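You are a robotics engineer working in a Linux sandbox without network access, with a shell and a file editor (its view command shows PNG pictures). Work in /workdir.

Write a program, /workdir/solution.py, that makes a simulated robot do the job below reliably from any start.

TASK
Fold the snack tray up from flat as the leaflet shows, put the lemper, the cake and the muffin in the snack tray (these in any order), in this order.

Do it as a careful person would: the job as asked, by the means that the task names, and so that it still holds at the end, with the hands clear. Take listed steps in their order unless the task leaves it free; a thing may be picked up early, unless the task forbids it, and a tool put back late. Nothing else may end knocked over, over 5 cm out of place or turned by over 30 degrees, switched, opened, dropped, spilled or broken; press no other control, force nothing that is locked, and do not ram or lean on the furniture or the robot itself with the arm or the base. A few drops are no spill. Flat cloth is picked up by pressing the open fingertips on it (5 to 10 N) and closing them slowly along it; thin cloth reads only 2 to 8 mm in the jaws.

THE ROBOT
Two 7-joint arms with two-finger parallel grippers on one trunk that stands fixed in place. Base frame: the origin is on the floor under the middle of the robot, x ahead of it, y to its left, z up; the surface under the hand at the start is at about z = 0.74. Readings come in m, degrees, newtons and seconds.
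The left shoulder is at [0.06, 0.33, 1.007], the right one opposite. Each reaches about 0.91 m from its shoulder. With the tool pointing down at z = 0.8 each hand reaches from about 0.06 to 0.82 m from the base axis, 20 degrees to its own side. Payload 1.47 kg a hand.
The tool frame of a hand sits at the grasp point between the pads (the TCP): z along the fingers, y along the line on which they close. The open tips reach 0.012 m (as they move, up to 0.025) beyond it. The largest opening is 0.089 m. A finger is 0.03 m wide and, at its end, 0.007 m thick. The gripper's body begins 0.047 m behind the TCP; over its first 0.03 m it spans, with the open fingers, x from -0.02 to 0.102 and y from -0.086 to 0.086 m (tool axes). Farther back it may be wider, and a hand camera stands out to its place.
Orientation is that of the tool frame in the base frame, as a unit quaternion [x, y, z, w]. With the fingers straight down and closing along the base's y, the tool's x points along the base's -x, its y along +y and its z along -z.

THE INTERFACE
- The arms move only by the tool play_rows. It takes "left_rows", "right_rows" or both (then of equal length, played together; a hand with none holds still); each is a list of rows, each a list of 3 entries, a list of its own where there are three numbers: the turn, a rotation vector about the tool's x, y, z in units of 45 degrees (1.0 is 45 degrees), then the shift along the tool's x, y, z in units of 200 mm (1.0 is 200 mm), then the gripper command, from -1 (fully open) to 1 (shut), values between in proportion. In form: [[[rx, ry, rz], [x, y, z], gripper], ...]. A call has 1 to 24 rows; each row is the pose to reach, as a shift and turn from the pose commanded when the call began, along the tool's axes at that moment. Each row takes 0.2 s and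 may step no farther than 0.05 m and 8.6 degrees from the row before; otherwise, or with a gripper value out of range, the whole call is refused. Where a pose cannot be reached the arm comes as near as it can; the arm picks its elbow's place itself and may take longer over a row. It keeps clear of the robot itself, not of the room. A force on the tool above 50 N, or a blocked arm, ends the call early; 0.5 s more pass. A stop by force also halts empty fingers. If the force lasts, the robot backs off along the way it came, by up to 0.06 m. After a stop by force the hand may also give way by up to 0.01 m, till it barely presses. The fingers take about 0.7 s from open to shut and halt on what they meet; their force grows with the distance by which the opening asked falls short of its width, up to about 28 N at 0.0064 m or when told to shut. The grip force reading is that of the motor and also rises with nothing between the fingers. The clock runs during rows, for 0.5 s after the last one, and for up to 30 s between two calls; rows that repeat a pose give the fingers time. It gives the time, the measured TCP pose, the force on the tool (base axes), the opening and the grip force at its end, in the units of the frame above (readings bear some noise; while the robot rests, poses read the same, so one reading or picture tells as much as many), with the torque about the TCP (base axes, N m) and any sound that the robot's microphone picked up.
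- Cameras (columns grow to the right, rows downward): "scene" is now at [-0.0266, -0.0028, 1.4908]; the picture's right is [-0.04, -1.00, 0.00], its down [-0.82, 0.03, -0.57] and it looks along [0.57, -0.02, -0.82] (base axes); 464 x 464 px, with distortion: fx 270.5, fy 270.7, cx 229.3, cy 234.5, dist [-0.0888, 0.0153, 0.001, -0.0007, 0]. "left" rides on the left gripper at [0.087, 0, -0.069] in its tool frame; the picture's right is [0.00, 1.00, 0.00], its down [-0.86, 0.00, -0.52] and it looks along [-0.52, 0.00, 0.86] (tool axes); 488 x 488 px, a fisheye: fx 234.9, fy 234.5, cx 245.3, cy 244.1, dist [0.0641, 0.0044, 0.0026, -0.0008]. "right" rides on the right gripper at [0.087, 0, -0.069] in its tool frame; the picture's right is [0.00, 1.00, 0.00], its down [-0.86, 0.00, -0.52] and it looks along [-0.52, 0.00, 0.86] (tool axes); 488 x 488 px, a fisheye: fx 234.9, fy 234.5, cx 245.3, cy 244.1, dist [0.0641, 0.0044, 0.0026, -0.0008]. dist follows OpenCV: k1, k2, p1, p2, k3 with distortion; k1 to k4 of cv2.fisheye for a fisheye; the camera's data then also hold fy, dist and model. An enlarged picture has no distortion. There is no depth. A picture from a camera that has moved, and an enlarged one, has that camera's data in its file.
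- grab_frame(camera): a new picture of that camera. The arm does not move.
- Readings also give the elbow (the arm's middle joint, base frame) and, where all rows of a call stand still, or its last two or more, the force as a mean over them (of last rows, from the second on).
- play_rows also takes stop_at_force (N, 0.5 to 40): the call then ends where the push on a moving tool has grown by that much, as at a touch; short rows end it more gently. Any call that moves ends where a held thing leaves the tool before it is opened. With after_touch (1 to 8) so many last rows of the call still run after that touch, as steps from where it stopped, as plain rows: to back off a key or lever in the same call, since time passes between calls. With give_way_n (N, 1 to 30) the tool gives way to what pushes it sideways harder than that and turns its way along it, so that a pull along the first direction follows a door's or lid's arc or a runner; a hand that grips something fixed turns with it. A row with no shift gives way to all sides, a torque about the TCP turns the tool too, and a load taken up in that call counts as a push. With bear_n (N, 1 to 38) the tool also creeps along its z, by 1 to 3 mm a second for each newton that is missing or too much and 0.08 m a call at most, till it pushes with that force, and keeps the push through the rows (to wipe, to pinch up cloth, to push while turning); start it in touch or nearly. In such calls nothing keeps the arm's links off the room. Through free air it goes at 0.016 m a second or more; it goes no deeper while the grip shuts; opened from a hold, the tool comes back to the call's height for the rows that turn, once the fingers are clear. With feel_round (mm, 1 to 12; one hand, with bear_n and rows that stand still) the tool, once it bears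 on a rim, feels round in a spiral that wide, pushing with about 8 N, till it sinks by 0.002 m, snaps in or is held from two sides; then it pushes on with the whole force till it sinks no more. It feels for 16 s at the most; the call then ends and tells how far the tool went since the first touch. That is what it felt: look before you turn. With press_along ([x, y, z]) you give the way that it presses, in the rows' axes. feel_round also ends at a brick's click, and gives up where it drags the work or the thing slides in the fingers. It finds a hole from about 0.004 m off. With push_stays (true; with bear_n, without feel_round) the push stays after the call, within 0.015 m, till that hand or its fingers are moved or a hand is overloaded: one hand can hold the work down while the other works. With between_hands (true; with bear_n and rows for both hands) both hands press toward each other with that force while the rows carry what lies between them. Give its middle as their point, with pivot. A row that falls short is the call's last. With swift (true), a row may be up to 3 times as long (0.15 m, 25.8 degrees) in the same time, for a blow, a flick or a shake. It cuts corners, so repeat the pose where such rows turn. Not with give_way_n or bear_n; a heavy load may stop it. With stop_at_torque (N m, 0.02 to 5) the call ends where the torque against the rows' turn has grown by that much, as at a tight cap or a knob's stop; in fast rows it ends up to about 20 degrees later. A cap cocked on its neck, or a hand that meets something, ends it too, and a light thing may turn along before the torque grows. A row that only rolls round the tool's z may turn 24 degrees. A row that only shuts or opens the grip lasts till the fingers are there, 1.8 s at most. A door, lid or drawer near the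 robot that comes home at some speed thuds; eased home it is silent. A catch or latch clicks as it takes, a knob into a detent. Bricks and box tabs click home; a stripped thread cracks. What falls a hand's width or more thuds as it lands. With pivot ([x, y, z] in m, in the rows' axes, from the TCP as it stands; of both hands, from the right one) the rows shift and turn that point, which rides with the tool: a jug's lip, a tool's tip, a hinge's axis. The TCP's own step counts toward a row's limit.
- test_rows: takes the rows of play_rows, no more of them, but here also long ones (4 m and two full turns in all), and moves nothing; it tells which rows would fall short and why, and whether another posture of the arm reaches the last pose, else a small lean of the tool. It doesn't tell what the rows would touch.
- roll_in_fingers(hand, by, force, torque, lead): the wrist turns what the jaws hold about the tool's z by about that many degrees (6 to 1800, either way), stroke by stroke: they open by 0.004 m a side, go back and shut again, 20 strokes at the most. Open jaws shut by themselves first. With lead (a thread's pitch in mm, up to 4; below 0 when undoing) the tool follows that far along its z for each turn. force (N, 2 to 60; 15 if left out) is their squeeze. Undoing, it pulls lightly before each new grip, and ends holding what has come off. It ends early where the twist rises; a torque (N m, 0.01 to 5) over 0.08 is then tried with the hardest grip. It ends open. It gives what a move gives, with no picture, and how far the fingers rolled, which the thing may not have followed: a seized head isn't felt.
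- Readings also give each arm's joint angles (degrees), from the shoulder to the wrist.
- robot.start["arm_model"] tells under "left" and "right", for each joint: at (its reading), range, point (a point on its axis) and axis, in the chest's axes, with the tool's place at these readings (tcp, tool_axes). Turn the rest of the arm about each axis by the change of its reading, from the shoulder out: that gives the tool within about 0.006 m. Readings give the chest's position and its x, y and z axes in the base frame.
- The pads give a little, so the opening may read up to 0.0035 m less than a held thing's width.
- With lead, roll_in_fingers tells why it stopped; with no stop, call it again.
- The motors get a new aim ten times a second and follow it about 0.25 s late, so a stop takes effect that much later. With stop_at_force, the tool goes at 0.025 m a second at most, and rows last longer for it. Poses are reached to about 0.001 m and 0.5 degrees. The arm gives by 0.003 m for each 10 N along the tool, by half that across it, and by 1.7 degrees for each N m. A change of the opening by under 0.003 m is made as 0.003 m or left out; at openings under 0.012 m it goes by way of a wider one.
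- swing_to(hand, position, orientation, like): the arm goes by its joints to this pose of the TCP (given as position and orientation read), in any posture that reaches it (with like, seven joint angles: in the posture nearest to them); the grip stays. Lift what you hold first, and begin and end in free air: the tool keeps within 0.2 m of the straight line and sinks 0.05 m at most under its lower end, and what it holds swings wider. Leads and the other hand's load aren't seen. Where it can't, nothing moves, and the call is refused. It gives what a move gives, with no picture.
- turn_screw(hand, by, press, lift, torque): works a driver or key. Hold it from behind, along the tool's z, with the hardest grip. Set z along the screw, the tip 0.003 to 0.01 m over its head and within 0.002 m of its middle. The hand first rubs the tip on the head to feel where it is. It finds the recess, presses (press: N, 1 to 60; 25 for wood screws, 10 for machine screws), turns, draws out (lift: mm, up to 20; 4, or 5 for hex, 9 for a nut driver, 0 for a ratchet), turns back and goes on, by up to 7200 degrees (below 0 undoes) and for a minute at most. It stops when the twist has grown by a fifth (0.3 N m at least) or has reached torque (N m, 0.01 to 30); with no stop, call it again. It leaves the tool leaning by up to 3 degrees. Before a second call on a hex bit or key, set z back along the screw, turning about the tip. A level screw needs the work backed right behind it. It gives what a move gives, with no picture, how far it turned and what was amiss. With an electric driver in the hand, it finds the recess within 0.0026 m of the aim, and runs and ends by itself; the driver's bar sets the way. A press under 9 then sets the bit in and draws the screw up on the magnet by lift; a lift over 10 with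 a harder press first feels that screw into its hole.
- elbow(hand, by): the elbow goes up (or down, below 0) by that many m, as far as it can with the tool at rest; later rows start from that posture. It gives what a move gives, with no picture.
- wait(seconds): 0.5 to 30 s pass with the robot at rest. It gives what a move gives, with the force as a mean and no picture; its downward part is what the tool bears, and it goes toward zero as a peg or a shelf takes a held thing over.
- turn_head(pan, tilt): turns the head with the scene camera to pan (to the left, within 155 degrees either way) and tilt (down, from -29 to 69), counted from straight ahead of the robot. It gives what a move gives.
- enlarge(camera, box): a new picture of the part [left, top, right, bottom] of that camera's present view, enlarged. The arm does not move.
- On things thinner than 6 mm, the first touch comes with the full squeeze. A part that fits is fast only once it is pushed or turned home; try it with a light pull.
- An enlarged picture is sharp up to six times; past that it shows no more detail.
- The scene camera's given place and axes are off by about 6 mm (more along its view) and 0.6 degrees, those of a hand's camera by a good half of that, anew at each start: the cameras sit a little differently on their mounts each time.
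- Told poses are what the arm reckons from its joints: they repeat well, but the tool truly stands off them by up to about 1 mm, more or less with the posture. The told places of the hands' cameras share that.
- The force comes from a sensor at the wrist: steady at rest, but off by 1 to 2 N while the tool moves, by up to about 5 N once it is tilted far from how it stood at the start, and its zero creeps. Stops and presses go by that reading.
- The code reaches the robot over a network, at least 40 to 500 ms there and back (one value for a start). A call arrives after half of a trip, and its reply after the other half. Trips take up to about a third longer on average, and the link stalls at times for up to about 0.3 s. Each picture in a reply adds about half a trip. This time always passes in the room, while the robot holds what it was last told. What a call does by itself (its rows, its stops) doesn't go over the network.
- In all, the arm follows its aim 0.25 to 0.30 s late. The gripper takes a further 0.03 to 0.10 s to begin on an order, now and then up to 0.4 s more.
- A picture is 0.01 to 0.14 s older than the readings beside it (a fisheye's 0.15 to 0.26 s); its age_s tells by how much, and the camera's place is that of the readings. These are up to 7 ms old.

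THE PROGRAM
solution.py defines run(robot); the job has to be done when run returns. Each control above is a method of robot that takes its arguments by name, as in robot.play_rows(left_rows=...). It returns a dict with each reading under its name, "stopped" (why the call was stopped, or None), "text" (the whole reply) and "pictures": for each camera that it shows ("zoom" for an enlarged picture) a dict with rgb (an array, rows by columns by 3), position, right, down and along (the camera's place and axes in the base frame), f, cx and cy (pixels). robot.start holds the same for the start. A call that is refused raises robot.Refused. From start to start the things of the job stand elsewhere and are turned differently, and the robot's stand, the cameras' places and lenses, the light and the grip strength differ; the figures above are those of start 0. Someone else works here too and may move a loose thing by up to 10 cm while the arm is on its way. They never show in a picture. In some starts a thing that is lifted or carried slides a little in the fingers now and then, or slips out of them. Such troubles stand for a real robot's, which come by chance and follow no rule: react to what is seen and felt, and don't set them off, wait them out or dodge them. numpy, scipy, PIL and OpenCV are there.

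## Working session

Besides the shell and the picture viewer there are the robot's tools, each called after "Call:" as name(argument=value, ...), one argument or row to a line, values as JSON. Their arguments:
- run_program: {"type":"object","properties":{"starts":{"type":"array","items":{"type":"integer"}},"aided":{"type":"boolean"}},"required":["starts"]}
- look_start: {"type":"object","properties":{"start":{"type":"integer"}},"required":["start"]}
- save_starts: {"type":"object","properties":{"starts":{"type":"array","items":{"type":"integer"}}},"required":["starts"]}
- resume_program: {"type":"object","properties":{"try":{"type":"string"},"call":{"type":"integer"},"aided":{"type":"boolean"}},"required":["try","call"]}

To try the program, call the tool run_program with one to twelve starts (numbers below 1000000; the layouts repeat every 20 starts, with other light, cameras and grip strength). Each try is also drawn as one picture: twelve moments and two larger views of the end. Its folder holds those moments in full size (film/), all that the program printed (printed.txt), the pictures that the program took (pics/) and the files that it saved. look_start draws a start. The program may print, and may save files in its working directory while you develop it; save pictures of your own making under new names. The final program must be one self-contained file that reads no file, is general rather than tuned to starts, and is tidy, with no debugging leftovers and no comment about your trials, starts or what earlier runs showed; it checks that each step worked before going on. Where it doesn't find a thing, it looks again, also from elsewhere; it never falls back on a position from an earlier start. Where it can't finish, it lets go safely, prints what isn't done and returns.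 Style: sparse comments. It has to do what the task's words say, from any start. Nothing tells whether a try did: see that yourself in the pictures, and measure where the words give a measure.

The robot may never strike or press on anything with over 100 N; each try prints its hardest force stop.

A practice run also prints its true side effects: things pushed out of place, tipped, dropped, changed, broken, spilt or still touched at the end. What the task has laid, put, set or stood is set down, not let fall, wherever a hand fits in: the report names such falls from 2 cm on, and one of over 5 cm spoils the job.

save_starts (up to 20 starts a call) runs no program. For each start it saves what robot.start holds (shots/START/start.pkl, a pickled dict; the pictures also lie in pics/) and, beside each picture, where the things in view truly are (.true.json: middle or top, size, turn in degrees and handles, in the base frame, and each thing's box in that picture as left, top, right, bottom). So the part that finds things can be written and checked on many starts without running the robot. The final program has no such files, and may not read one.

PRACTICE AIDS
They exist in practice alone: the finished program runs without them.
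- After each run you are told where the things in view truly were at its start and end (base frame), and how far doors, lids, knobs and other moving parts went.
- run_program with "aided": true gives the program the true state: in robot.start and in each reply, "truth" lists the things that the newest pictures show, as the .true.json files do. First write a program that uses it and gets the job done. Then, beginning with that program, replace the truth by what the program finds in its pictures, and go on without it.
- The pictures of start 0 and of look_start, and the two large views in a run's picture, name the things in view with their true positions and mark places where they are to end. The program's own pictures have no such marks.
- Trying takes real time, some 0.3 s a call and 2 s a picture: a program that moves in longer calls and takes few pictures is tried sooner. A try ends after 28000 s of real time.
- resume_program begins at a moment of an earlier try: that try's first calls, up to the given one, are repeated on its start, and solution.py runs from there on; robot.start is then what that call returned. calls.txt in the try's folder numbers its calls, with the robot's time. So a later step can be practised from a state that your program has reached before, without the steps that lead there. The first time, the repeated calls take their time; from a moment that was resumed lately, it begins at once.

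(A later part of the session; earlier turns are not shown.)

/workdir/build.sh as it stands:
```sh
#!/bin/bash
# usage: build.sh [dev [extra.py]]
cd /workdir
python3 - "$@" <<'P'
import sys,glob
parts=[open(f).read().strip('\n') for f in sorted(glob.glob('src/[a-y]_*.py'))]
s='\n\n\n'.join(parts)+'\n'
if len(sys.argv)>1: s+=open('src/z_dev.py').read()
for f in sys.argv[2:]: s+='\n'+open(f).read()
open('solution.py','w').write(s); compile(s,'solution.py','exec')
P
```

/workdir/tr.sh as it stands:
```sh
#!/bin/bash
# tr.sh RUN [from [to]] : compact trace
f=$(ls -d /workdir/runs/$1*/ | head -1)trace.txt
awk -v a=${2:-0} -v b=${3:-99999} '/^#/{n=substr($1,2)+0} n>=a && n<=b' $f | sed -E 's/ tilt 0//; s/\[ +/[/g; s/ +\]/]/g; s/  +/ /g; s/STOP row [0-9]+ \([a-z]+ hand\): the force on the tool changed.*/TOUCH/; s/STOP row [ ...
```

```bash
cd /workdir; ./tr.sh 051 | sed -E 's/ q\[[^]]*\]//; s/work.fill.fill.//' | cut -c1-230
```

```text
#1 389.5 survey.aside L [269.1 64. 145.5] w29.7 F[0.2,-0.1,0.7] | [0.445 0.118 90.] W 89/89 L 90/90 90/80/99 R 0/0 89/93/86
#2 391.1 survey L [401.2 83.5 255.7] w29.7 F[0.2,0.2,0.7] | [0.445 0.118 90.] W 89/89 L 90/90 90/80/99 R 0/0 89/93/86
#3 394.3 survey.swing L [402.3 85.2 256.1] w29.7 F[0.5,-0.3,0.9] | [0.445 0.118 90.] W 89/89 L 90/90 90/80/99 R 0/0 89/93/86
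#4 395.9 survey.aside R [-270.7 65.3 145.9] w0.0 F[0.0,0.2,-0.8] | [0.445 0.118 90.] W 89/89 L 90/90 90/80/99 R 0/0 89/93/86
#5 398.5 survey R [-638.7 85.9 256.] w0.0 F[-0.1,0.4,-0.8] | [0.445 0.118 90.] W 89/89 L 90/90 90/80/99 R 0/0 89/93/86
#6 400.8 survey.swing R [-637.9 84.8 256.1] w0.0 F[-0.2,0.2,-0.9] | [0.445 0.118 90.] W 89/89 L 90/90 90/80/99 R 0/0 89/93/86
#7 401.8 survey | [0.445 0.118 90.] W 89/89 L 90/90 90/80/99 R 0/0 89/93/86
 FIT @9 err [-3.7 -14.3] 0.1 agree 0.82 moved 2.5 seen W 89/89 L 90/90 90/80/99 R 0/0 89/93/86 | [0.445 0.118 90.] W 89/89 L 90/90 90/80/99 R 0/0 89/93/86
#10 407.1 survey.look.travel L [-3.2 -13.4 104.8] w0.0 F[0.3,-0.2,0.7] | [0.445 0.118 90.] W 89/89 L 90/90 90/80/99 R 0/0 89/93/86
 FIT @12 err [1.6 -3.6] -0.1 agree 0.78 moved 12.3 seen W 90/89 L 90/90 90/81/99 R 0/0 90/93/86 | [0.445 0.118 90.] W 89/89 L 90/90 90/80/99 R 0/0 89/93/86
#13 411.6 work.fill._fill.fill.aside L [270.5 62.6 145.9] w0.0 F[0.6,-0.2,1.1] | cak[558,-211,25]y-145t0 lem[517,-145,26]y-60t0 muf[599,-276,27]y-148t0
#14 415.5 work.fill._fill.fill.look_in_tray.travel R [-37.9 -3.3 120.4] w59.8 F[-0.3,0.5,-0.7] | cak[558,-211,25]y-145t0 lem[517,-145,26]y-60t0 muf[599,-276,27]y-148t0
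 SIGHT @16 lem f9 m0.72 err [5.1 -3.6] -15
 FIT @16 err [0.5 -3.2] -0.0 agree 0.91 moved 1.3 seen W 86/86 L 90/90 84/79/99 R 0/0 86/93/86 | cak[558,-211,25]y-145t0 lem[517,-145,26]y-60t0 muf[599,-276,27]y-148t0
#17 419.6 work.fill._fill.fill.search.travel R [-268.2 -54.5 179.4] w59.8 F[0.0,-0.1,-0.8] | cak[558,-211,25]y-145t0 lem[517,-145,26]y-60t0 muf[599,-276,27]y-148t0
 SIGHT @19 cak f9 m0.91 err [4.3 -5.3] 2
 SIGHT @19 lem f9 m0.90 err [-0.2 -4.8] 3
 SIGHT @19 muf f9 m0.90 err [5.7 -6.2] 0
#20 422.7 work.fill._fill.fill.transfer.pick.travel R [-334.2 -117.3 54.1] w44.1 F[-0.5,0.3,-1.0] | cak[558,-211,25]y-145t0 lem[517,-145,26]y-60t0 muf[599,-276,27]y-148t0
 SIGHT @22 cak f9 m0.87 err [4.8 -2.1] 2
 SIGHT @22 lem f9 m0.84 err [-4.6 -0.7] 6
 SIGHT @22 muf f9 m0.81 err [4.6 -5.1] 0
#23 425.0 work.fill._fill.fill.transfer.pick R [-331.3 -117.3 55.5] w44.1 F[-0.3,0.3,-0.9] | cak[558,-211,25]y-145t0 lem[517,-145,26]y-60t0 muf[599,-276,27]y-148t0
#24 430.4 work.fill._fill.fill.transfer.pick R [-331.4 -117.7 13.8] w44.1 F[-0.1,0.1,-0.8] | cak[558,-211,25]y-145t0 lem[517,-145,26]y-60t0 muf[599,-276,27]y-148t0
 SIGHT @26 cak f9 m0.80 err [5.2 -2.2] 2 inhand [0.5 0.1]
#27 433.4 work.fill._fill.fill.transfer.pick R [-331.2 -117.6 14.3] w28.0 F[-0.2,0.1,-0.6] | cak[561,-214,25]y-143t0 lem[517,-145,26]y-60t0 muf[599,-276,27]y-148t0
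#28 434.8 work.fill._fill.fill.transfer R [-331. -118.1 24.5] w28.0 F[-0.3,0.3,-1.6] | cak[561,-214,35]y-143t0 lem[517,-145,26]y-60t0 muf[599,-276,27]y-148t0
#29 436.2 work.fill._fill.fill.transfer.carry R [-331.1 -117.5 71.8] w28.0 F[-0.3,0.3,-1.5] | cak[561,-214,83]y-143t0 lem[517,-145,26]y-60t0 muf[599,-276,27]y-148t0
 SIGHT @31 cak f67 m0.80 err [4.2 -2.9] 2 inhand [-0.4 4.8]
#32 442.9 work.fill._fill.fill.transfer.carry R [-64. -23.7 71.5] w28.0 F[-0.2,0.3,-1.7] | cak[466,54,82]y-174t1 lem[517,-145,26]y-60t0 muf[599,-276,27]y-148t0
#33 444.5 work.fill._fill.fill.transfer.carry R [-8.4 -4.9 71.8] w28.0 F[-0.1,0.3,-1.5] | cak[448,110,82]y180t1 lem[517,-145,26]y-60t0 muf[599,-276,27]y-148t0
 SIGHT @35 cak f67 m0.75 err [2.4 -6.] 5 inhand [-0. 5.4]
 FIT @35 err [-3.2 -2.4] -0.3 agree 0.83 moved 3.9 seen W 79/87 L 90/90 84/82/99 R 0/0 81/94/86 | cak[447,110,82]y180t1 lem[517,-145,26]y-60t0 muf[599,-276,27]y-148t0
#36 446.8 work.fill._fill.fill.transfer.carry R [-12. -1.9 72.7] w28.0 F[-0.3,0.2,-1.6] | cak[445,106,83]y180t0 lem[517,-145,26]y-60t0 muf[599,-276,27]y-148t0
#37 452.2 work.fill._fill.fill.transfer.set_down R [-12. -1.8 23.7] w28.0 F[-0.3,-0.1,-1.6] | cak[444,106,34]y180t0 lem[517,-145,26]y-60t0 muf[599,-276,27]y-148t0
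#38 456.2 work.fill._fill.fill.transfer.set_down R [-12. -2.3 7.8] w28.0 F[-0.3,0.3,-0.8] | cak[445,106,19]y180t0 lem[517,-145,26]y-60t0 muf[599,-276,27]y-148t0 TOUCH
#39 457.6 work.fill._fill.fill.transfer.set_down R [-12.1 -2.3 7.7] w36.7 F[-0.1,0.4,-1.1] | cak[445,106,19]y180t0 lem[517,-145,26]y-60t0 muf[599,-276,27]y-148t0
#40 459.6 work.fill._fill.fill.transfer.set_down R [-12.4 -2.1 61.3] w36.7 F[0.0,0.3,-1.0] | cak[445,106,19]y180t0 lem[517,-145,26]y-60t0 muf[599,-276,27]y-148t0
#41 460.7 work.fill._fill.fill.look_in_tray.travel.rise R [-12.1 -2.3 76.1] w36.7 F[-0.1,0.5,-0.9] | cak[445,106,19]y180t0 lem[517,-145,26]y-60t0 muf[599,-276,27]y-148t0
#42 461.5 work.fill._fill.fill.look_in_tray.travel.rise R [-12.2 -1.6 85.7] w36.7 F[0.0,0.1,-1.3] | cak[445,106,19]y180t0 lem[517,-145,26]y-60t0 muf[599,-276,27]y-148t0
#43 462.5 work.fill._fill.fill.look_in_tray.travel R [-3.5 37.6 118.5] w59.8 F[0.0,-0.1,-1.2] | cak[445,106,19]y180t0 lem[517,-145,26]y-60t0 muf[599,-276,27]y-148t0
 SIGHT @45 cak f3 m0.92 err [1.9 -4.6] 2
 FIT @45 err [-4.1 -3.6] -0.2 agree 0.88 moved 1.6 seen W 85/88 L 90/90 86/80/99 R 0/0 85/93/86 | cak[445,106,19]y180t0 lem[517,-145,26]y-60t0 muf[599,-276,27]y-148t0
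#46 466.1 work.fill._fill.fill.transfer.pick.travel.turn_for.aside R [-274.4 65.6 148.9] w59.8 F[0.1,0.3,-1.0] | cak[445,106,19]y180t0 lem[517,-145,26]y-60t0 muf[599,-276,27]y-148t0
#47 468.1 work.fill._fill.fill.transfer.pick.travel.turn_for.swing R [-273.7 65.1 148.8] w59.8 F[-0.3,0.2,-0.8] | cak[445,106,19]y180t0 lem[517,-145,26]y-60t0 muf[599,-276,27]y-148t0
#48 470.1 work.fill._fill.fill.transfer.pick.travel R [-264.7 -67.8 55.8] w52.2 F[-0.2,0.3,-0.8] | cak[445,106,19]y180t0 lem[517,-145,26]y-60t0 muf[599,-276,27]y-148t0
 SIGHT @50 lem f9 m0.84 err [-3.2 -5.7] 5
 SIGHT @50 muf f9 m0.83 err [6.4 -16.] 0
#51 472.4 work.fill._fill.fill.transfer.pick R [-269. -69. 54.6] w52.2 F[-0.1,0.2,-0.7] | cak[445,106,19]y180t0 lem[517,-145,26]y-60t0 muf[599,-276,27]y-148t0
#52 477.8 work.fill._fill.fill.transfer.pick R [-268. -68.7 13.3] w52.2 F[-0.2,0.1,-0.8] | cak[445,106,19]y180t0 lem[517,-145,26]y-60t0 muf[599,-276,27]y-148t0
 SIGHT @54 lem f9 m0.89 err [6. -1.2] 3 inhand [9.9 2.1]
#55 481.0 work.fill._fill.fill.transfer.pick R [-269.2 -68.1 14.2] w36.7 F[-0.3,0.3,-0.9] | cak[445,106,19]y180t0 lem[518,-148,26]y-56t0 muf[599,-276,27]y-148t0
#56 482.4 work.fill._fill.fill.transfer R [-269.3 -68.1 23.8] w36.7 F[-0.4,0.3,-1.4] | cak[445,106,19]y180t0 lem[518,-148,36]y-56t0 muf[599,-276,27]y-148t0
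#57 483.8 work.fill._fill.fill.transfer.carry R [-269.7 -69.2 72.5] w36.7 F[-0.2,0.2,-1.5] | cak[445,106,19]y180t0 lem[519,-148,85]y-56t0 muf[599,-276,27]y-148t0
 SIGHT @59 lem f67 m0.93 err [6.5 -0.5] 1 inhand [11.2 4.1]
#60 490.4 work.fill._fill.fill.transfer.carry R [6.1 -11.2 71.7] w36.7 F[0.0,0.0,-1.5] | cak[445,106,19]y180t0 lem[456,130,84]y-6t1 muf[599,-276,27]y-148t0
#61 491.6 work.fill._fill.fill.transfer.carry R [40.7 -3.2 72.2] w36.7 F[-0.4,0.2,-1.6] | cak[445,106,19]y180t0 lem[448,165,85]y0t1 muf[599,-276,27]y-148t0
 SIGHT @63 lem f67 m0.81 err [2.2 -9.3] 4 inhand [-2.7 1.8]
 FIT @63 err [2.3 -3.3] -0.2 agree 0.95 moved 6.4 seen W 85/86 L 90/90 88/80/99 R 0/0 75/93/86 | cak[445,106,19]y180t0 lem[448,165,84]y0t1 muf[599,-276,27]y-148t0
#64 494.0 work.fill._fill.fill.transfer.carry R [45.4 -3.6 73.] w36.7 F[0.2,0.5,-1.5] | cak[445,106,19]y180t0 lem[449,169,85]y0t1 muf[599,-276,27]y-148t0
#65 499.4 work.fill._fill.fill.transfer.set_down R [45.7 -3.7 24.3] w36.7 F[-0.3,0.2,-1.6] | cak[445,106,19]y180t0 lem[449,170,37]y0t1 muf[599,-276,27]y-148t0
#66 503.3 work.fill._fill.fill.transfer.set_down R [45.9 -3.7 7.9] w36.7 F[-0.1,0.5,-1.1] | cak[445,106,19]y180t0 lem[449,170,20]y0t0 muf[599,-276,27]y-148t0 TOUCH
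#67 504.7 work.fill._fill.fill.transfer.set_down R [45.7 -3.6 7.7] w45.1 F[-0.2,0.2,-1.0] | cak[445,106,19]y180t0 lem[449,170,20]y0t0 muf[599,-276,27]y-148t0
#68 506.7 work.fill._fill.fill.transfer.set_down R [44.9 -3.7 61.5] w45.1 F[0.0,0.4,-1.0] | cak[445,106,19]y180t0 lem[449,170,20]y0t0 muf[599,-276,27]y-148t0
#69 507.9 work.fill._fill.fill.look_in_tray.travel.rise R [44.7 -3.4 76.3] w45.1 F[-0.2,0.3,-1.1] | cak[445,106,19]y180t0 lem[449,170,20]y0t0 muf[599,-276,27]y-148t0
#70 508.7 work.fill._fill.fill.look_in_tray.travel.rise R [44.9 -3.5 86.3] w45.1 F[-0.1,0.1,-1.1] | cak[445,106,19]y180t0 lem[449,170,20]y0t0 muf[599,-276,27]y-148t0
#71 510.0 work.fill._fill.fill.look_in_tray.travel R [-37.2 -4. 119.7] w60.5 F[0.0,0.3,-0.8] | cak[445,106,19]y180t0 lem[449,170,20]y0t0 muf[599,-276,27]y-148t0
 SIGHT @73 cak f3 m0.92 err [2.7 1.8] 2
 SIGHT @73 lem f3 m0.85 err [3.7 6.9] 3
 FIT @73 err [0.4 -3.] -0.0 agree 0.91 moved 2.0 seen W 87/87 L 90/90 84/79/99 R 0/0 86/93/86 | cak[445,106,19]y180t0 lem[449,170,20]y0t0 muf[599,-276,27]y-148t0
#74 515.0 work.fill._fill.fill.transfer.pick.travel R [-410.2 -160.4 54.4] w57.0 F[-0.1,0.4,-1.0] | cak[445,106,19]y180t0 lem[449,170,20]y0t0 muf[599,-276,27]y-148t0
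 SIGHT @76 muf f9 m0.81 err [-1.2 -4.3] 0
#77 517.7 work.fill._fill.fill.transfer.pick.travel R [-398.3 -153.3 54.8] w57.0 F[-0.2,0.3,-0.9] | cak[445,106,19]y180t0 lem[449,170,20]y0t0 muf[599,-276,27]y-148t0
 SIGHT @79 muf f9 m0.81 err [4. -2.3] 0
#80 520.0 work.fill._fill.fill.transfer.pick R [-396.1 -158. 54.9] w57.0 F[0.0,0.4,-1.0] | cak[445,106,19]y180t0 lem[449,170,20]y0t0 muf[599,-276,27]y-148t0
#81 525.4 work.fill._fill.fill.transfer.pick R [-396.2 -158. 13.9] w57.0 F[0.0,0.6,-0.8] | cak[445,106,19]y180t0 lem[449,170,20]y0t0 muf[599,-276,27]y-148t0
 SIGHT @83 muf f9 m0.76 err [2.5 -3.] 0 inhand [-1.5 -0.5]
#84 528.6 work.fill._fill.fill.transfer.pick R [-396.5 -157.8 14.] w40.3 F[-0.3,0.8,-0.7] | cak[445,106,19]y180t0 lem[449,170,20]y0t0 muf[602,-279,27]y-148t0 LEFT
#85 530.0 work.fill._fill.fill.transfer R [-396.3 -157.4 24.2] w40.9 F[0.1,0.6,-1.1] | cak[445,106,19]y180t0 lem[449,170,20]y0t0 muf[602,-279,37]y-148t0
#86 531.4 work.fill._fill.fill.transfer.carry R [-396.5 -157.9 72.4] w40.9 F[0.3,0.4,-1.3] | cak[445,106,19]y180t0 lem[449,170,20]y0t0 muf[603,-279,86]y-148t0
 SIGHT @88 muf f67 m0.83 err [-3.1 -8.6] 0 inhand [-8.5 4.4]
#89 538.0 work.fill._fill.fill.transfer.carry R [-139.2 -41.8 72.6] w40.9 F[-0.1,0.3,-1.2] | cak[445,106,19]y180t0 lem[449,170,20]y0t0 muf[487,-21,86]y-115t0
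#90 540.2 work.fill._fill.fill.transfer.carry R [-53.8 -2.7 72.2] w40.9 F[0.0,0.2,-1.1] | cak[445,106,19]y180t0 lem[449,170,20]y0t0 muf[448,64,85]y-103t0
 SIGHT @92 muf f67 m0.82 err [2.6 -1.1] 0 inhand [-1.9 2.7]
 FIT @92 err [-2. -3.] -0.0 agree 0.98 moved 2.4 seen W 85/85 L 90/90 90/80/99 R 0/0 89/93/86 | cak[445,106,19]y180t0 lem[449,170,20]y0t0 muf[448,63,85]y-103t0
#93 542.6 work.fill._fill.fill.transfer.carry R [-55.4 -2.8 72.1] w40.9 F[-0.2,0.4,-1.4] | cak[445,106,19]y180t0 lem[449,170,20]y0t0 muf[448,62,85]y-103t0
#94 548.0 work.fill._fill.fill.transfer.set_down R [-55.2 -2.3 23.5] w40.9 F[-0.2,0.4,-1.1] | cak[445,106,19]y180t0 lem[449,170,20]y0t0 muf[447,63,37]y-103t0
#95 551.9 work.fill._fill.fill.transfer.set_down R [-55.2 -3. 7.3] w40.9 F[0.1,0.3,-1.1] | cak[445,106,19]y180t0 lem[449,170,20]y0t0 muf[448,62,21]y-103t0 TOUCH
#96 553.3 work.fill._fill.fill.transfer.set_down R [-55.3 -3.2 7.7] w51.1 F[0.2,0.3,-0.9] | cak[445,106,19]y180t0 lem[449,170,20]y0t0 muf[448,62,21]y-103t0
#97 555.3 work.fill._fill.fill.transfer.set_down R [-54.7 -2.8 61.1] w51.1 F[0.0,0.3,-1.0] | cak[445,106,19]y180t0 lem[449,170,20]y0t0 muf[448,62,21]y-103t0
#98 556.5 work.fill._fill.fill.look_in_tray.travel.rise R [-54.5 -2.8 76.4] w51.1 F[0.1,0.5,-0.9] | cak[445,106,19]y180t0 lem[449,170,20]y0t0 muf[448,62,21]y-103t0
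#99 557.3 work.fill._fill.fill.look_in_tray.travel.rise R [-55.2 -2.2 87.3] w51.1 F[-0.3,0.3,-0.9] | cak[445,106,19]y180t0 lem[449,170,20]y0t0 muf[448,62,21]y-103t0
#100 558.6 work.fill._fill.fill.look_in_tray.travel R [-42.5 -3.1 119.] w59.8 F[0.2,0.5,-1.2] | cak[445,106,19]y180t0 lem[449,170,20]y0t0 muf[448,62,21]y-103t0
 SIGHT @102 cak f3 m0.88 err [3.3 1.7] 3
 SIGHT @102 lem f3 m0.86 err [4.1 7.4] 2
 SIGHT @102 muf f3 m0.78 err [3.6 2.2] 0
 FIT @102 err [0.8 -3.2] -0.0 agree 0.92 moved 2.9 seen W 87/87 L 90/90 84/79/99 R 0/0 87/93/86 | cak[445,106,19]y180t0 lem[449,170,20]y0t0 muf[448,62,21]y-103t0
 PRINT []
```

View /workdir/runs/051_start18/film.png

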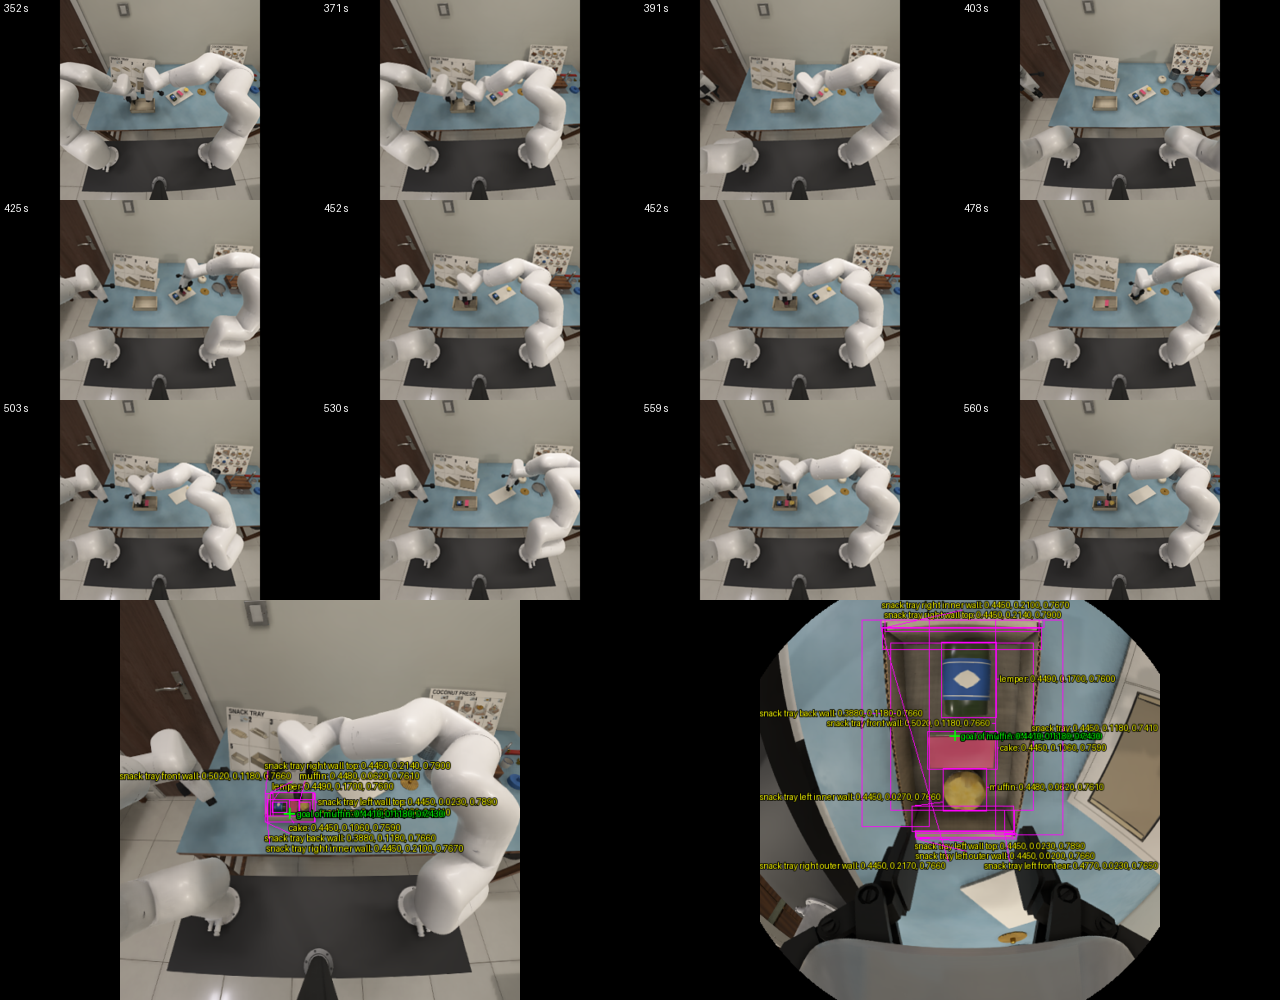

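```bash
cd /workdir && grep -E "^#(27|55|84|31|35|88) " runs/051_start18/trace.txt | grep -oE "w[0-9.]+ g[0-9.]+"; ./build.sh dev
```

```text
w28.0 g1.8
w36.7 g5.0
w40.3 g0.5
```

Call:
run_program(
  starts=[1,5,10],
  aided=true,
)

```text
start 1: the program ran to its end; ended at 245 s after 116 calls; force stops 0; side effects: st box is still touched; picture: runs/052_start1/film.png
truly, at the start (base frame, m): snack tray middle [0.442, 0.268, 0.741], turned -75.0 degrees; lemper middle [0.334, -0.109, 0.766], turned 10.0 degrees; snack tray inside top [0.446, 0.269, 0.743], turned -75.0 degrees; cake middle [0.41, -0.092, 0.765], turned -75.0 degrees; muffin middle [0.485, -0.075, 0.767], turned -78.0 degrees; cake board middle [0.41, -0.092, 0.744], turned -78.0 degrees; snack tray back wall middle [0.52, 0.288, 0.741], turned to -0.0 degrees (shut 90.0, open 0.0); snack tray front wall middle [0.364, 0.247, 0.741], turned to -0.0 degrees (shut 90.0, open 0.0); sieve disc middle [0.545, -0.335, 0.75], turned -90.0 degrees; snack tray right outer wall middle [0.473, 0.149, 0.741], turned to 0.0 degrees (shut 90.0, open 0.0); snack tray left outer wall middle [0.411, 0.386, 0.741], turned to 0.0 degrees (shut 90.0, open 0.0); snack tray right back ear middle [0.548, 0.172, 0.741], turned to -0.0 degrees (shut 90.0, open 0.0); snack tray left back ear middle [0.488, 0.403, 0.741], turned to 0.0 degrees (shut 90.0, open 0.0); tray leaflet middle [0.656, 0.427, 0.873], turned -85.0 degrees; pulp bag middle [0.685, -0.335, 0.772], turned -90.0 degrees; snack tray right wall top middle [0.479, 0.123, 0.741], turned to -0.0 degrees (shut 90.0, open 0.0)
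truly, at the end (base frame, m): snack tray middle [0.36, 0.29, 0.741], turned -99.0 degrees; lemper middle [0.334, -0.109, 0.766], turned 10.0 degrees; snack tray inside top [0.364, 0.289, 0.743], turned -99.0 degrees; cake middle [0.41, -0.092, 0.765], turned -75.0 degrees; snack tray front wall middle [0.283, 0.302, 0.752], turned to 25.1 degrees (shut 90.0, open 0.0); snack tray back wall middle [0.44, 0.276, 0.742], turned to 0.1 degrees (shut 90.0, open 0.0); snack tray left outer wall middle [0.38, 0.41, 0.742], turned to 0.1 degrees (shut 90.0, open 0.0); snack tray right front ear middle [0.265, 0.184, 0.751], turned to 0.1 degrees (shut 90.0, open 0.0); snack tray left back ear middle [0.458, 0.394, 0.742], turned to 0.1 degrees (shut 90.0, open 0.0); snack tray left wall top middle [0.385, 0.437, 0.742], turned to -0.0 degrees (shut 90.0, open 0.0); snack tray left front ear middle [0.304, 0.42, 0.751], turned to 0.0 degrees (shut 90.0, open 0.0); snack tray right outer wall middle [0.34, 0.169, 0.742], turned to 0.1 degrees (shut 90.0, open 0.0); snack tray right back ear middle [0.419, 0.159, 0.742], turned to 0.0 degrees (shut 90.0, open 0.0); snack tray left inner wall middle [0.389, 0.464, 0.742], turned to 0.0 degrees (shut 90.0, open 0.0); snack tray right wall top middle [0.336, 0.142, 0.742], turned to -0.0 degrees (shut 90.0, open 0.0); snack tray right inner wall middle [0.331, 0.115, 0.742], turned to -0.0 degrees (shut 90.0, open 0.0)
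truly, parts that move: snack tray back wall turns from 90 (shut) to 0 (open) degrees: -0 at the start, -0 to 0.1 on the way, 0.1 at the end; snack tray front wall turns from 90 (shut) to 0 (open) degrees: -0 at the start, -0 to 54.8 on the way, 25.1 at the end; snack tray right outer wall turns from 90 (shut) to 0 (open) degrees: 0 at the start, 0 to 0.1 on the way, 0.1 at the end; snack tray left outer wall turns from 90 (shut) to 0 (open) degrees: 0 at the start, 0 to 0.1 on the way, 0.1 at the end; snack tray right back ear turns from 90 (shut) to 0 (open) degrees: -0 at the start, -0 to -0 on the way, 0 at the end; snack tray left back ear turns from 90 (shut) to 0 (open) degrees: 0 at the start, 0 to 0.1 on the way, 0.1 at the end; snack tray right wall top turns from 90 (shut) to 0 (open) degrees: -0 at the start, -0 to -0 on the way, -0 at the end; snack tray left inner wall turns from 90 (shut) to 0 (open) degrees: -0 at the start, -0 to -0 on the way, 0 at the end
Trouble with the near wall: the finger lost the card's edge.
Trouble with the near wall: the right arm fell short.
Trouble with the near wall: the right arm fell short.
Trouble with the near wall: the right arm fell short.
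The hands could not withdraw: the right arm fell short.
Not done: the near wall, the far wall, the left ears, the right ears, the right end, the left end, the snacks.

start 5: the program ran to its end; ended at 644 s after 367 calls; force stops 0; side effects: st box right front ear is still touched; picture: runs/052_start5/film.png
truly, at the start (base frame, m): snack tray middle [0.473, 0.256, 0.741], turned 66.0 degrees; lemper middle [0.574, -0.153, 0.766], turned 87.0 degrees; snack tray inside top [0.47, 0.258, 0.743], turned 66.0 degrees; cake middle [0.576, -0.075, 0.765], turned 2.0 degrees; muffin middle [0.577, 0.002, 0.767], turned -1.0 degrees; cake board middle [0.576, -0.075, 0.744], turned -1.0 degrees; snack tray left back ear middle [0.353, 0.178, 0.741], turned to 0.0 degrees (shut 90.0, open 0.0); snack tray left outer wall middle [0.424, 0.144, 0.741], turned to 0.0 degrees (shut 90.0, open 0.0); snack tray back wall middle [0.399, 0.288, 0.741], turned to -0.0 degrees (shut 90.0, open 0.0); snack tray left wall top middle [0.414, 0.119, 0.741], turned to -0.0 degrees (shut 90.0, open 0.0); snack tray left inner wall middle [0.403, 0.094, 0.741], turned to -0.0 degrees (shut 90.0, open 0.0); snack tray left front ear middle [0.498, 0.115, 0.741], turned to -0.0 degrees (shut 90.0, open 0.0); snack tray front wall middle [0.547, 0.224, 0.741], turned to -0.0 degrees (shut 90.0, open 0.0); snack tray right back ear middle [0.448, 0.397, 0.741], turned to -0.0 degrees (shut 90.0, open 0.0); snack tray right outer wall middle [0.522, 0.368, 0.741], turned to 0.0 degrees (shut 90.0, open 0.0); sieve disc middle [0.595, -0.285, 0.75], turned -90.0 degrees
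truly, at the end (base frame, m): snack tray middle [0.348, 0.331, 0.875], turned 92.0 degrees; lemper middle [0.574, -0.153, 0.766], turned 87.0 degrees; snack tray inside top [0.344, 0.331, 0.877], turned 92.0 degrees; cake middle [0.576, -0.075, 0.765], turned 2.0 degrees; muffin middle [0.577, 0.002, 0.767], turned -1.0 degrees; snack tray right front ear middle [0.383, 0.444, 0.902], turned to 47.8 degrees (shut 90.0, open 0.0); snack tray right outer wall middle [0.343, 0.454, 0.875], turned to -9.0 degrees (shut 90.0, open 0.0); snack tray right wall top middle [0.343, 0.481, 0.872], turned to 9.1 degrees (shut 90.0, open 0.0); snack tray right back ear middle [0.311, 0.431, 0.899], turned to 73.9 degrees (shut 90.0, open 0.0); snack tray right inner wall middle [0.341, 0.507, 0.876], turned to 8.3 degrees (shut 90.0, open 0.0); snack tray front wall middle [0.405, 0.333, 0.901], turned to 87.6 degrees (shut 90.0, open 0.0); snack tray back wall middle [0.291, 0.329, 0.898], turned to 91.1 degrees (shut 90.0, open 0.0); snack tray left inner wall middle [0.351, 0.239, 0.899], turned to 98.0 degrees (shut 90.0, open 0.0); snack tray left front ear middle [0.384, 0.237, 0.897], turned to 89.5 degrees (shut 90.0, open 0.0); snack tray left wall top middle [0.35, 0.235, 0.921], turned to 81.1 degrees (shut 90.0, open 0.0); snack tray left outer wall middle [0.351, 0.232, 0.897], turned to 89.5 degrees (shut 90.0, open 0.0)
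truly, parts that move: snack tray left back ear turns from 90 (shut) to 0 (open) degrees: 0 at the start, -78.9 to 148.7 on the way, 89.5 at the end; snack tray left outer wall turns from 90 (shut) to 0 (open) degrees: 0 at the start, 0 to 90.5 on the way, 89.5 at the end; snack tray back wall turns from 90 (shut) to 0 (open) degrees: -0 at the start, -0 to 161.5 on the way, 91.1 at the end; snack tray left wall top turns from 90 (shut) to 0 (open) degrees: -0 at the start, -0 to 92.6 on the way, 81.1 at the end; snack tray left inner wall turns from 90 (shut) to 0 (open) degrees: -0 at the start, -0 to 109.1 on the way, 98 at the end; snack tray left front ear turns from 90 (shut) to 0 (open) degrees: -0 at the start, -78.9 to 149.8 on the way, 89.5 at the end; snack tray front wall turns from 90 (shut) to 0 (open) degrees: -0 at the start, -0 to 161.2 on the way, 87.6 at the end; snack tray right back ear turns from 90 (shut) to 0 (open) degrees: -0 at the start, -78.9 to 146.4 on the way, 73.9 at the end
Trouble with the left end: the right arm fell short.
Trouble with the left end: the tray was not found.
Trouble with the left end: the tray was not found.
Trouble with the left end: the tray was not found.
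Not done: the left end, the snacks.

start 10: the program ran to its end; ended at 86 s after 45 calls; force stops 0; side effects: none; picture: runs/052_start10/film.png
truly, at the start (base frame, m): snack tray middle [0.627, 0.088, 0.741], turned -79.0 degrees; lemper middle [0.601, -0.211, 0.766], turned -28.0 degrees; snack tray inside top [0.631, 0.089, 0.743], turned -79.0 degrees; cake middle [0.672, -0.244, 0.765], turned -113.0 degrees; muffin middle [0.741, -0.278, 0.767], turned -116.0 degrees; snack tray left front ear middle [0.526, 0.189, 0.741], turned to -0.0 degrees (shut 90.0, open 0.0); snack tray front wall middle [0.548, 0.072, 0.741], turned to -0.0 degrees (shut 90.0, open 0.0); snack tray left outer wall middle [0.603, 0.208, 0.741], turned to 0.0 degrees (shut 90.0, open 0.0); snack tray left wall top middle [0.597, 0.235, 0.741], turned to -0.0 degrees (shut 90.0, open 0.0); snack tray left inner wall middle [0.592, 0.261, 0.741], turned to -0.0 degrees (shut 90.0, open 0.0); cake board middle [0.672, -0.244, 0.744], turned -116.0 degrees; snack tray right front ear middle [0.573, -0.045, 0.741], turned to 0.0 degrees (shut 90.0, open 0.0); snack tray left back ear middle [0.681, 0.22, 0.741], turned to 0.0 degrees (shut 90.0, open 0.0); snack tray back wall middle [0.706, 0.104, 0.741], turned to -0.0 degrees (shut 90.0, open 0.0); sieve disc middle [0.695, -0.435, 0.75], turned -90.0 degrees; snack tray right outer wall middle [0.651, -0.032, 0.741], turned to 0.0 degrees (shut 90.0, open 0.0)
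truly, at the end (base frame, m): snack tray middle [0.627, 0.088, 0.741], turned -79.0 degrees; lemper middle [0.601, -0.211, 0.766], turned -28.0 degrees; snack tray inside top [0.631, 0.089, 0.743], turned -79.0 degrees; cake middle [0.672, -0.244, 0.765], turned -113.0 degrees; muffin middle [0.741, -0.278, 0.767], turned -116.0 degrees; snack tray left front ear middle [0.526, 0.189, 0.741], turned to -0.0 degrees (shut 90.0, open 0.0); snack tray left inner wall middle [0.592, 0.261, 0.741], turned to -0.0 degrees (shut 90.0, open 0.0); snack tray right front ear middle [0.573, -0.045, 0.741], turned to 0.0 degrees (shut 90.0, open 0.0); snack tray left wall top middle [0.597, 0.235, 0.741], turned to -0.0 degrees (shut 90.0, open 0.0); snack tray left outer wall middle [0.603, 0.208, 0.741], turned to 0.0 degrees (shut 90.0, open 0.0); cake board middle [0.672, -0.244, 0.744], turned -116.0 degrees; snack tray right inner wall middle [0.661, -0.085, 0.741], turned to -0.0 degrees (shut 90.0, open 0.0); snack tray right wall top middle [0.656, -0.059, 0.741], turned to -0.0 degrees (shut 90.0, open 0.0); snack tray front wall middle [0.548, 0.072, 0.741], turned to -0.0 degrees (shut 90.0, open 0.0); snack tray right outer wall middle [0.651, -0.032, 0.741], turned to 0.0 degrees (shut 90.0, open 0.0); snack tray left back ear middle [0.681, 0.22, 0.741], turned to 0.0 degrees (shut 90.0, open 0.0)
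truly, parts that move: snack tray left front ear turns from 90 (shut) to 0 (open) degrees: -0 at the start, -0 to -0 on the way, -0 at the end; snack tray front wall turns from 90 (shut) to 0 (open) degrees: -0 at the start, -0 to -0 on the way, -0 at the end; snack tray left outer wall turns from 90 (shut) to 0 (open) degrees: 0 at the start, 0 to 0 on the way, 0 at the end; snack tray left wall top turns from 90 (shut) to 0 (open) degrees: -0 at the start, -0 to -0 on the way, -0 at the end; snack tray left inner wall turns from 90 (shut) to 0 (open) degrees: -0 at the start, -0 to -0 on the way, -0 at the end; snack tray right front ear turns from 90 (shut) to 0 (open) degrees: 0 at the start, 0 to 0 on the way, 0 at the end; snack tray left back ear turns from 90 (shut) to 0 (open) degrees: 0 at the start, 0 to 0 on the way, 0 at the end; snack tray back wall turns from 90 (shut) to 0 (open) degrees: -0 at the start, -0 to -0 on the way, -0 at the end
Trouble with the near wall: the tray does not look as it should.
Trouble with the near wall: the tray does not look as it should.
Trouble with the near wall: the tray does not look as it should.
Trouble with the near wall: the tray does not look as it should.
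Not done: the near wall, the far wall, the left ears, the right ears, the right end, the left end, the snacks.
```

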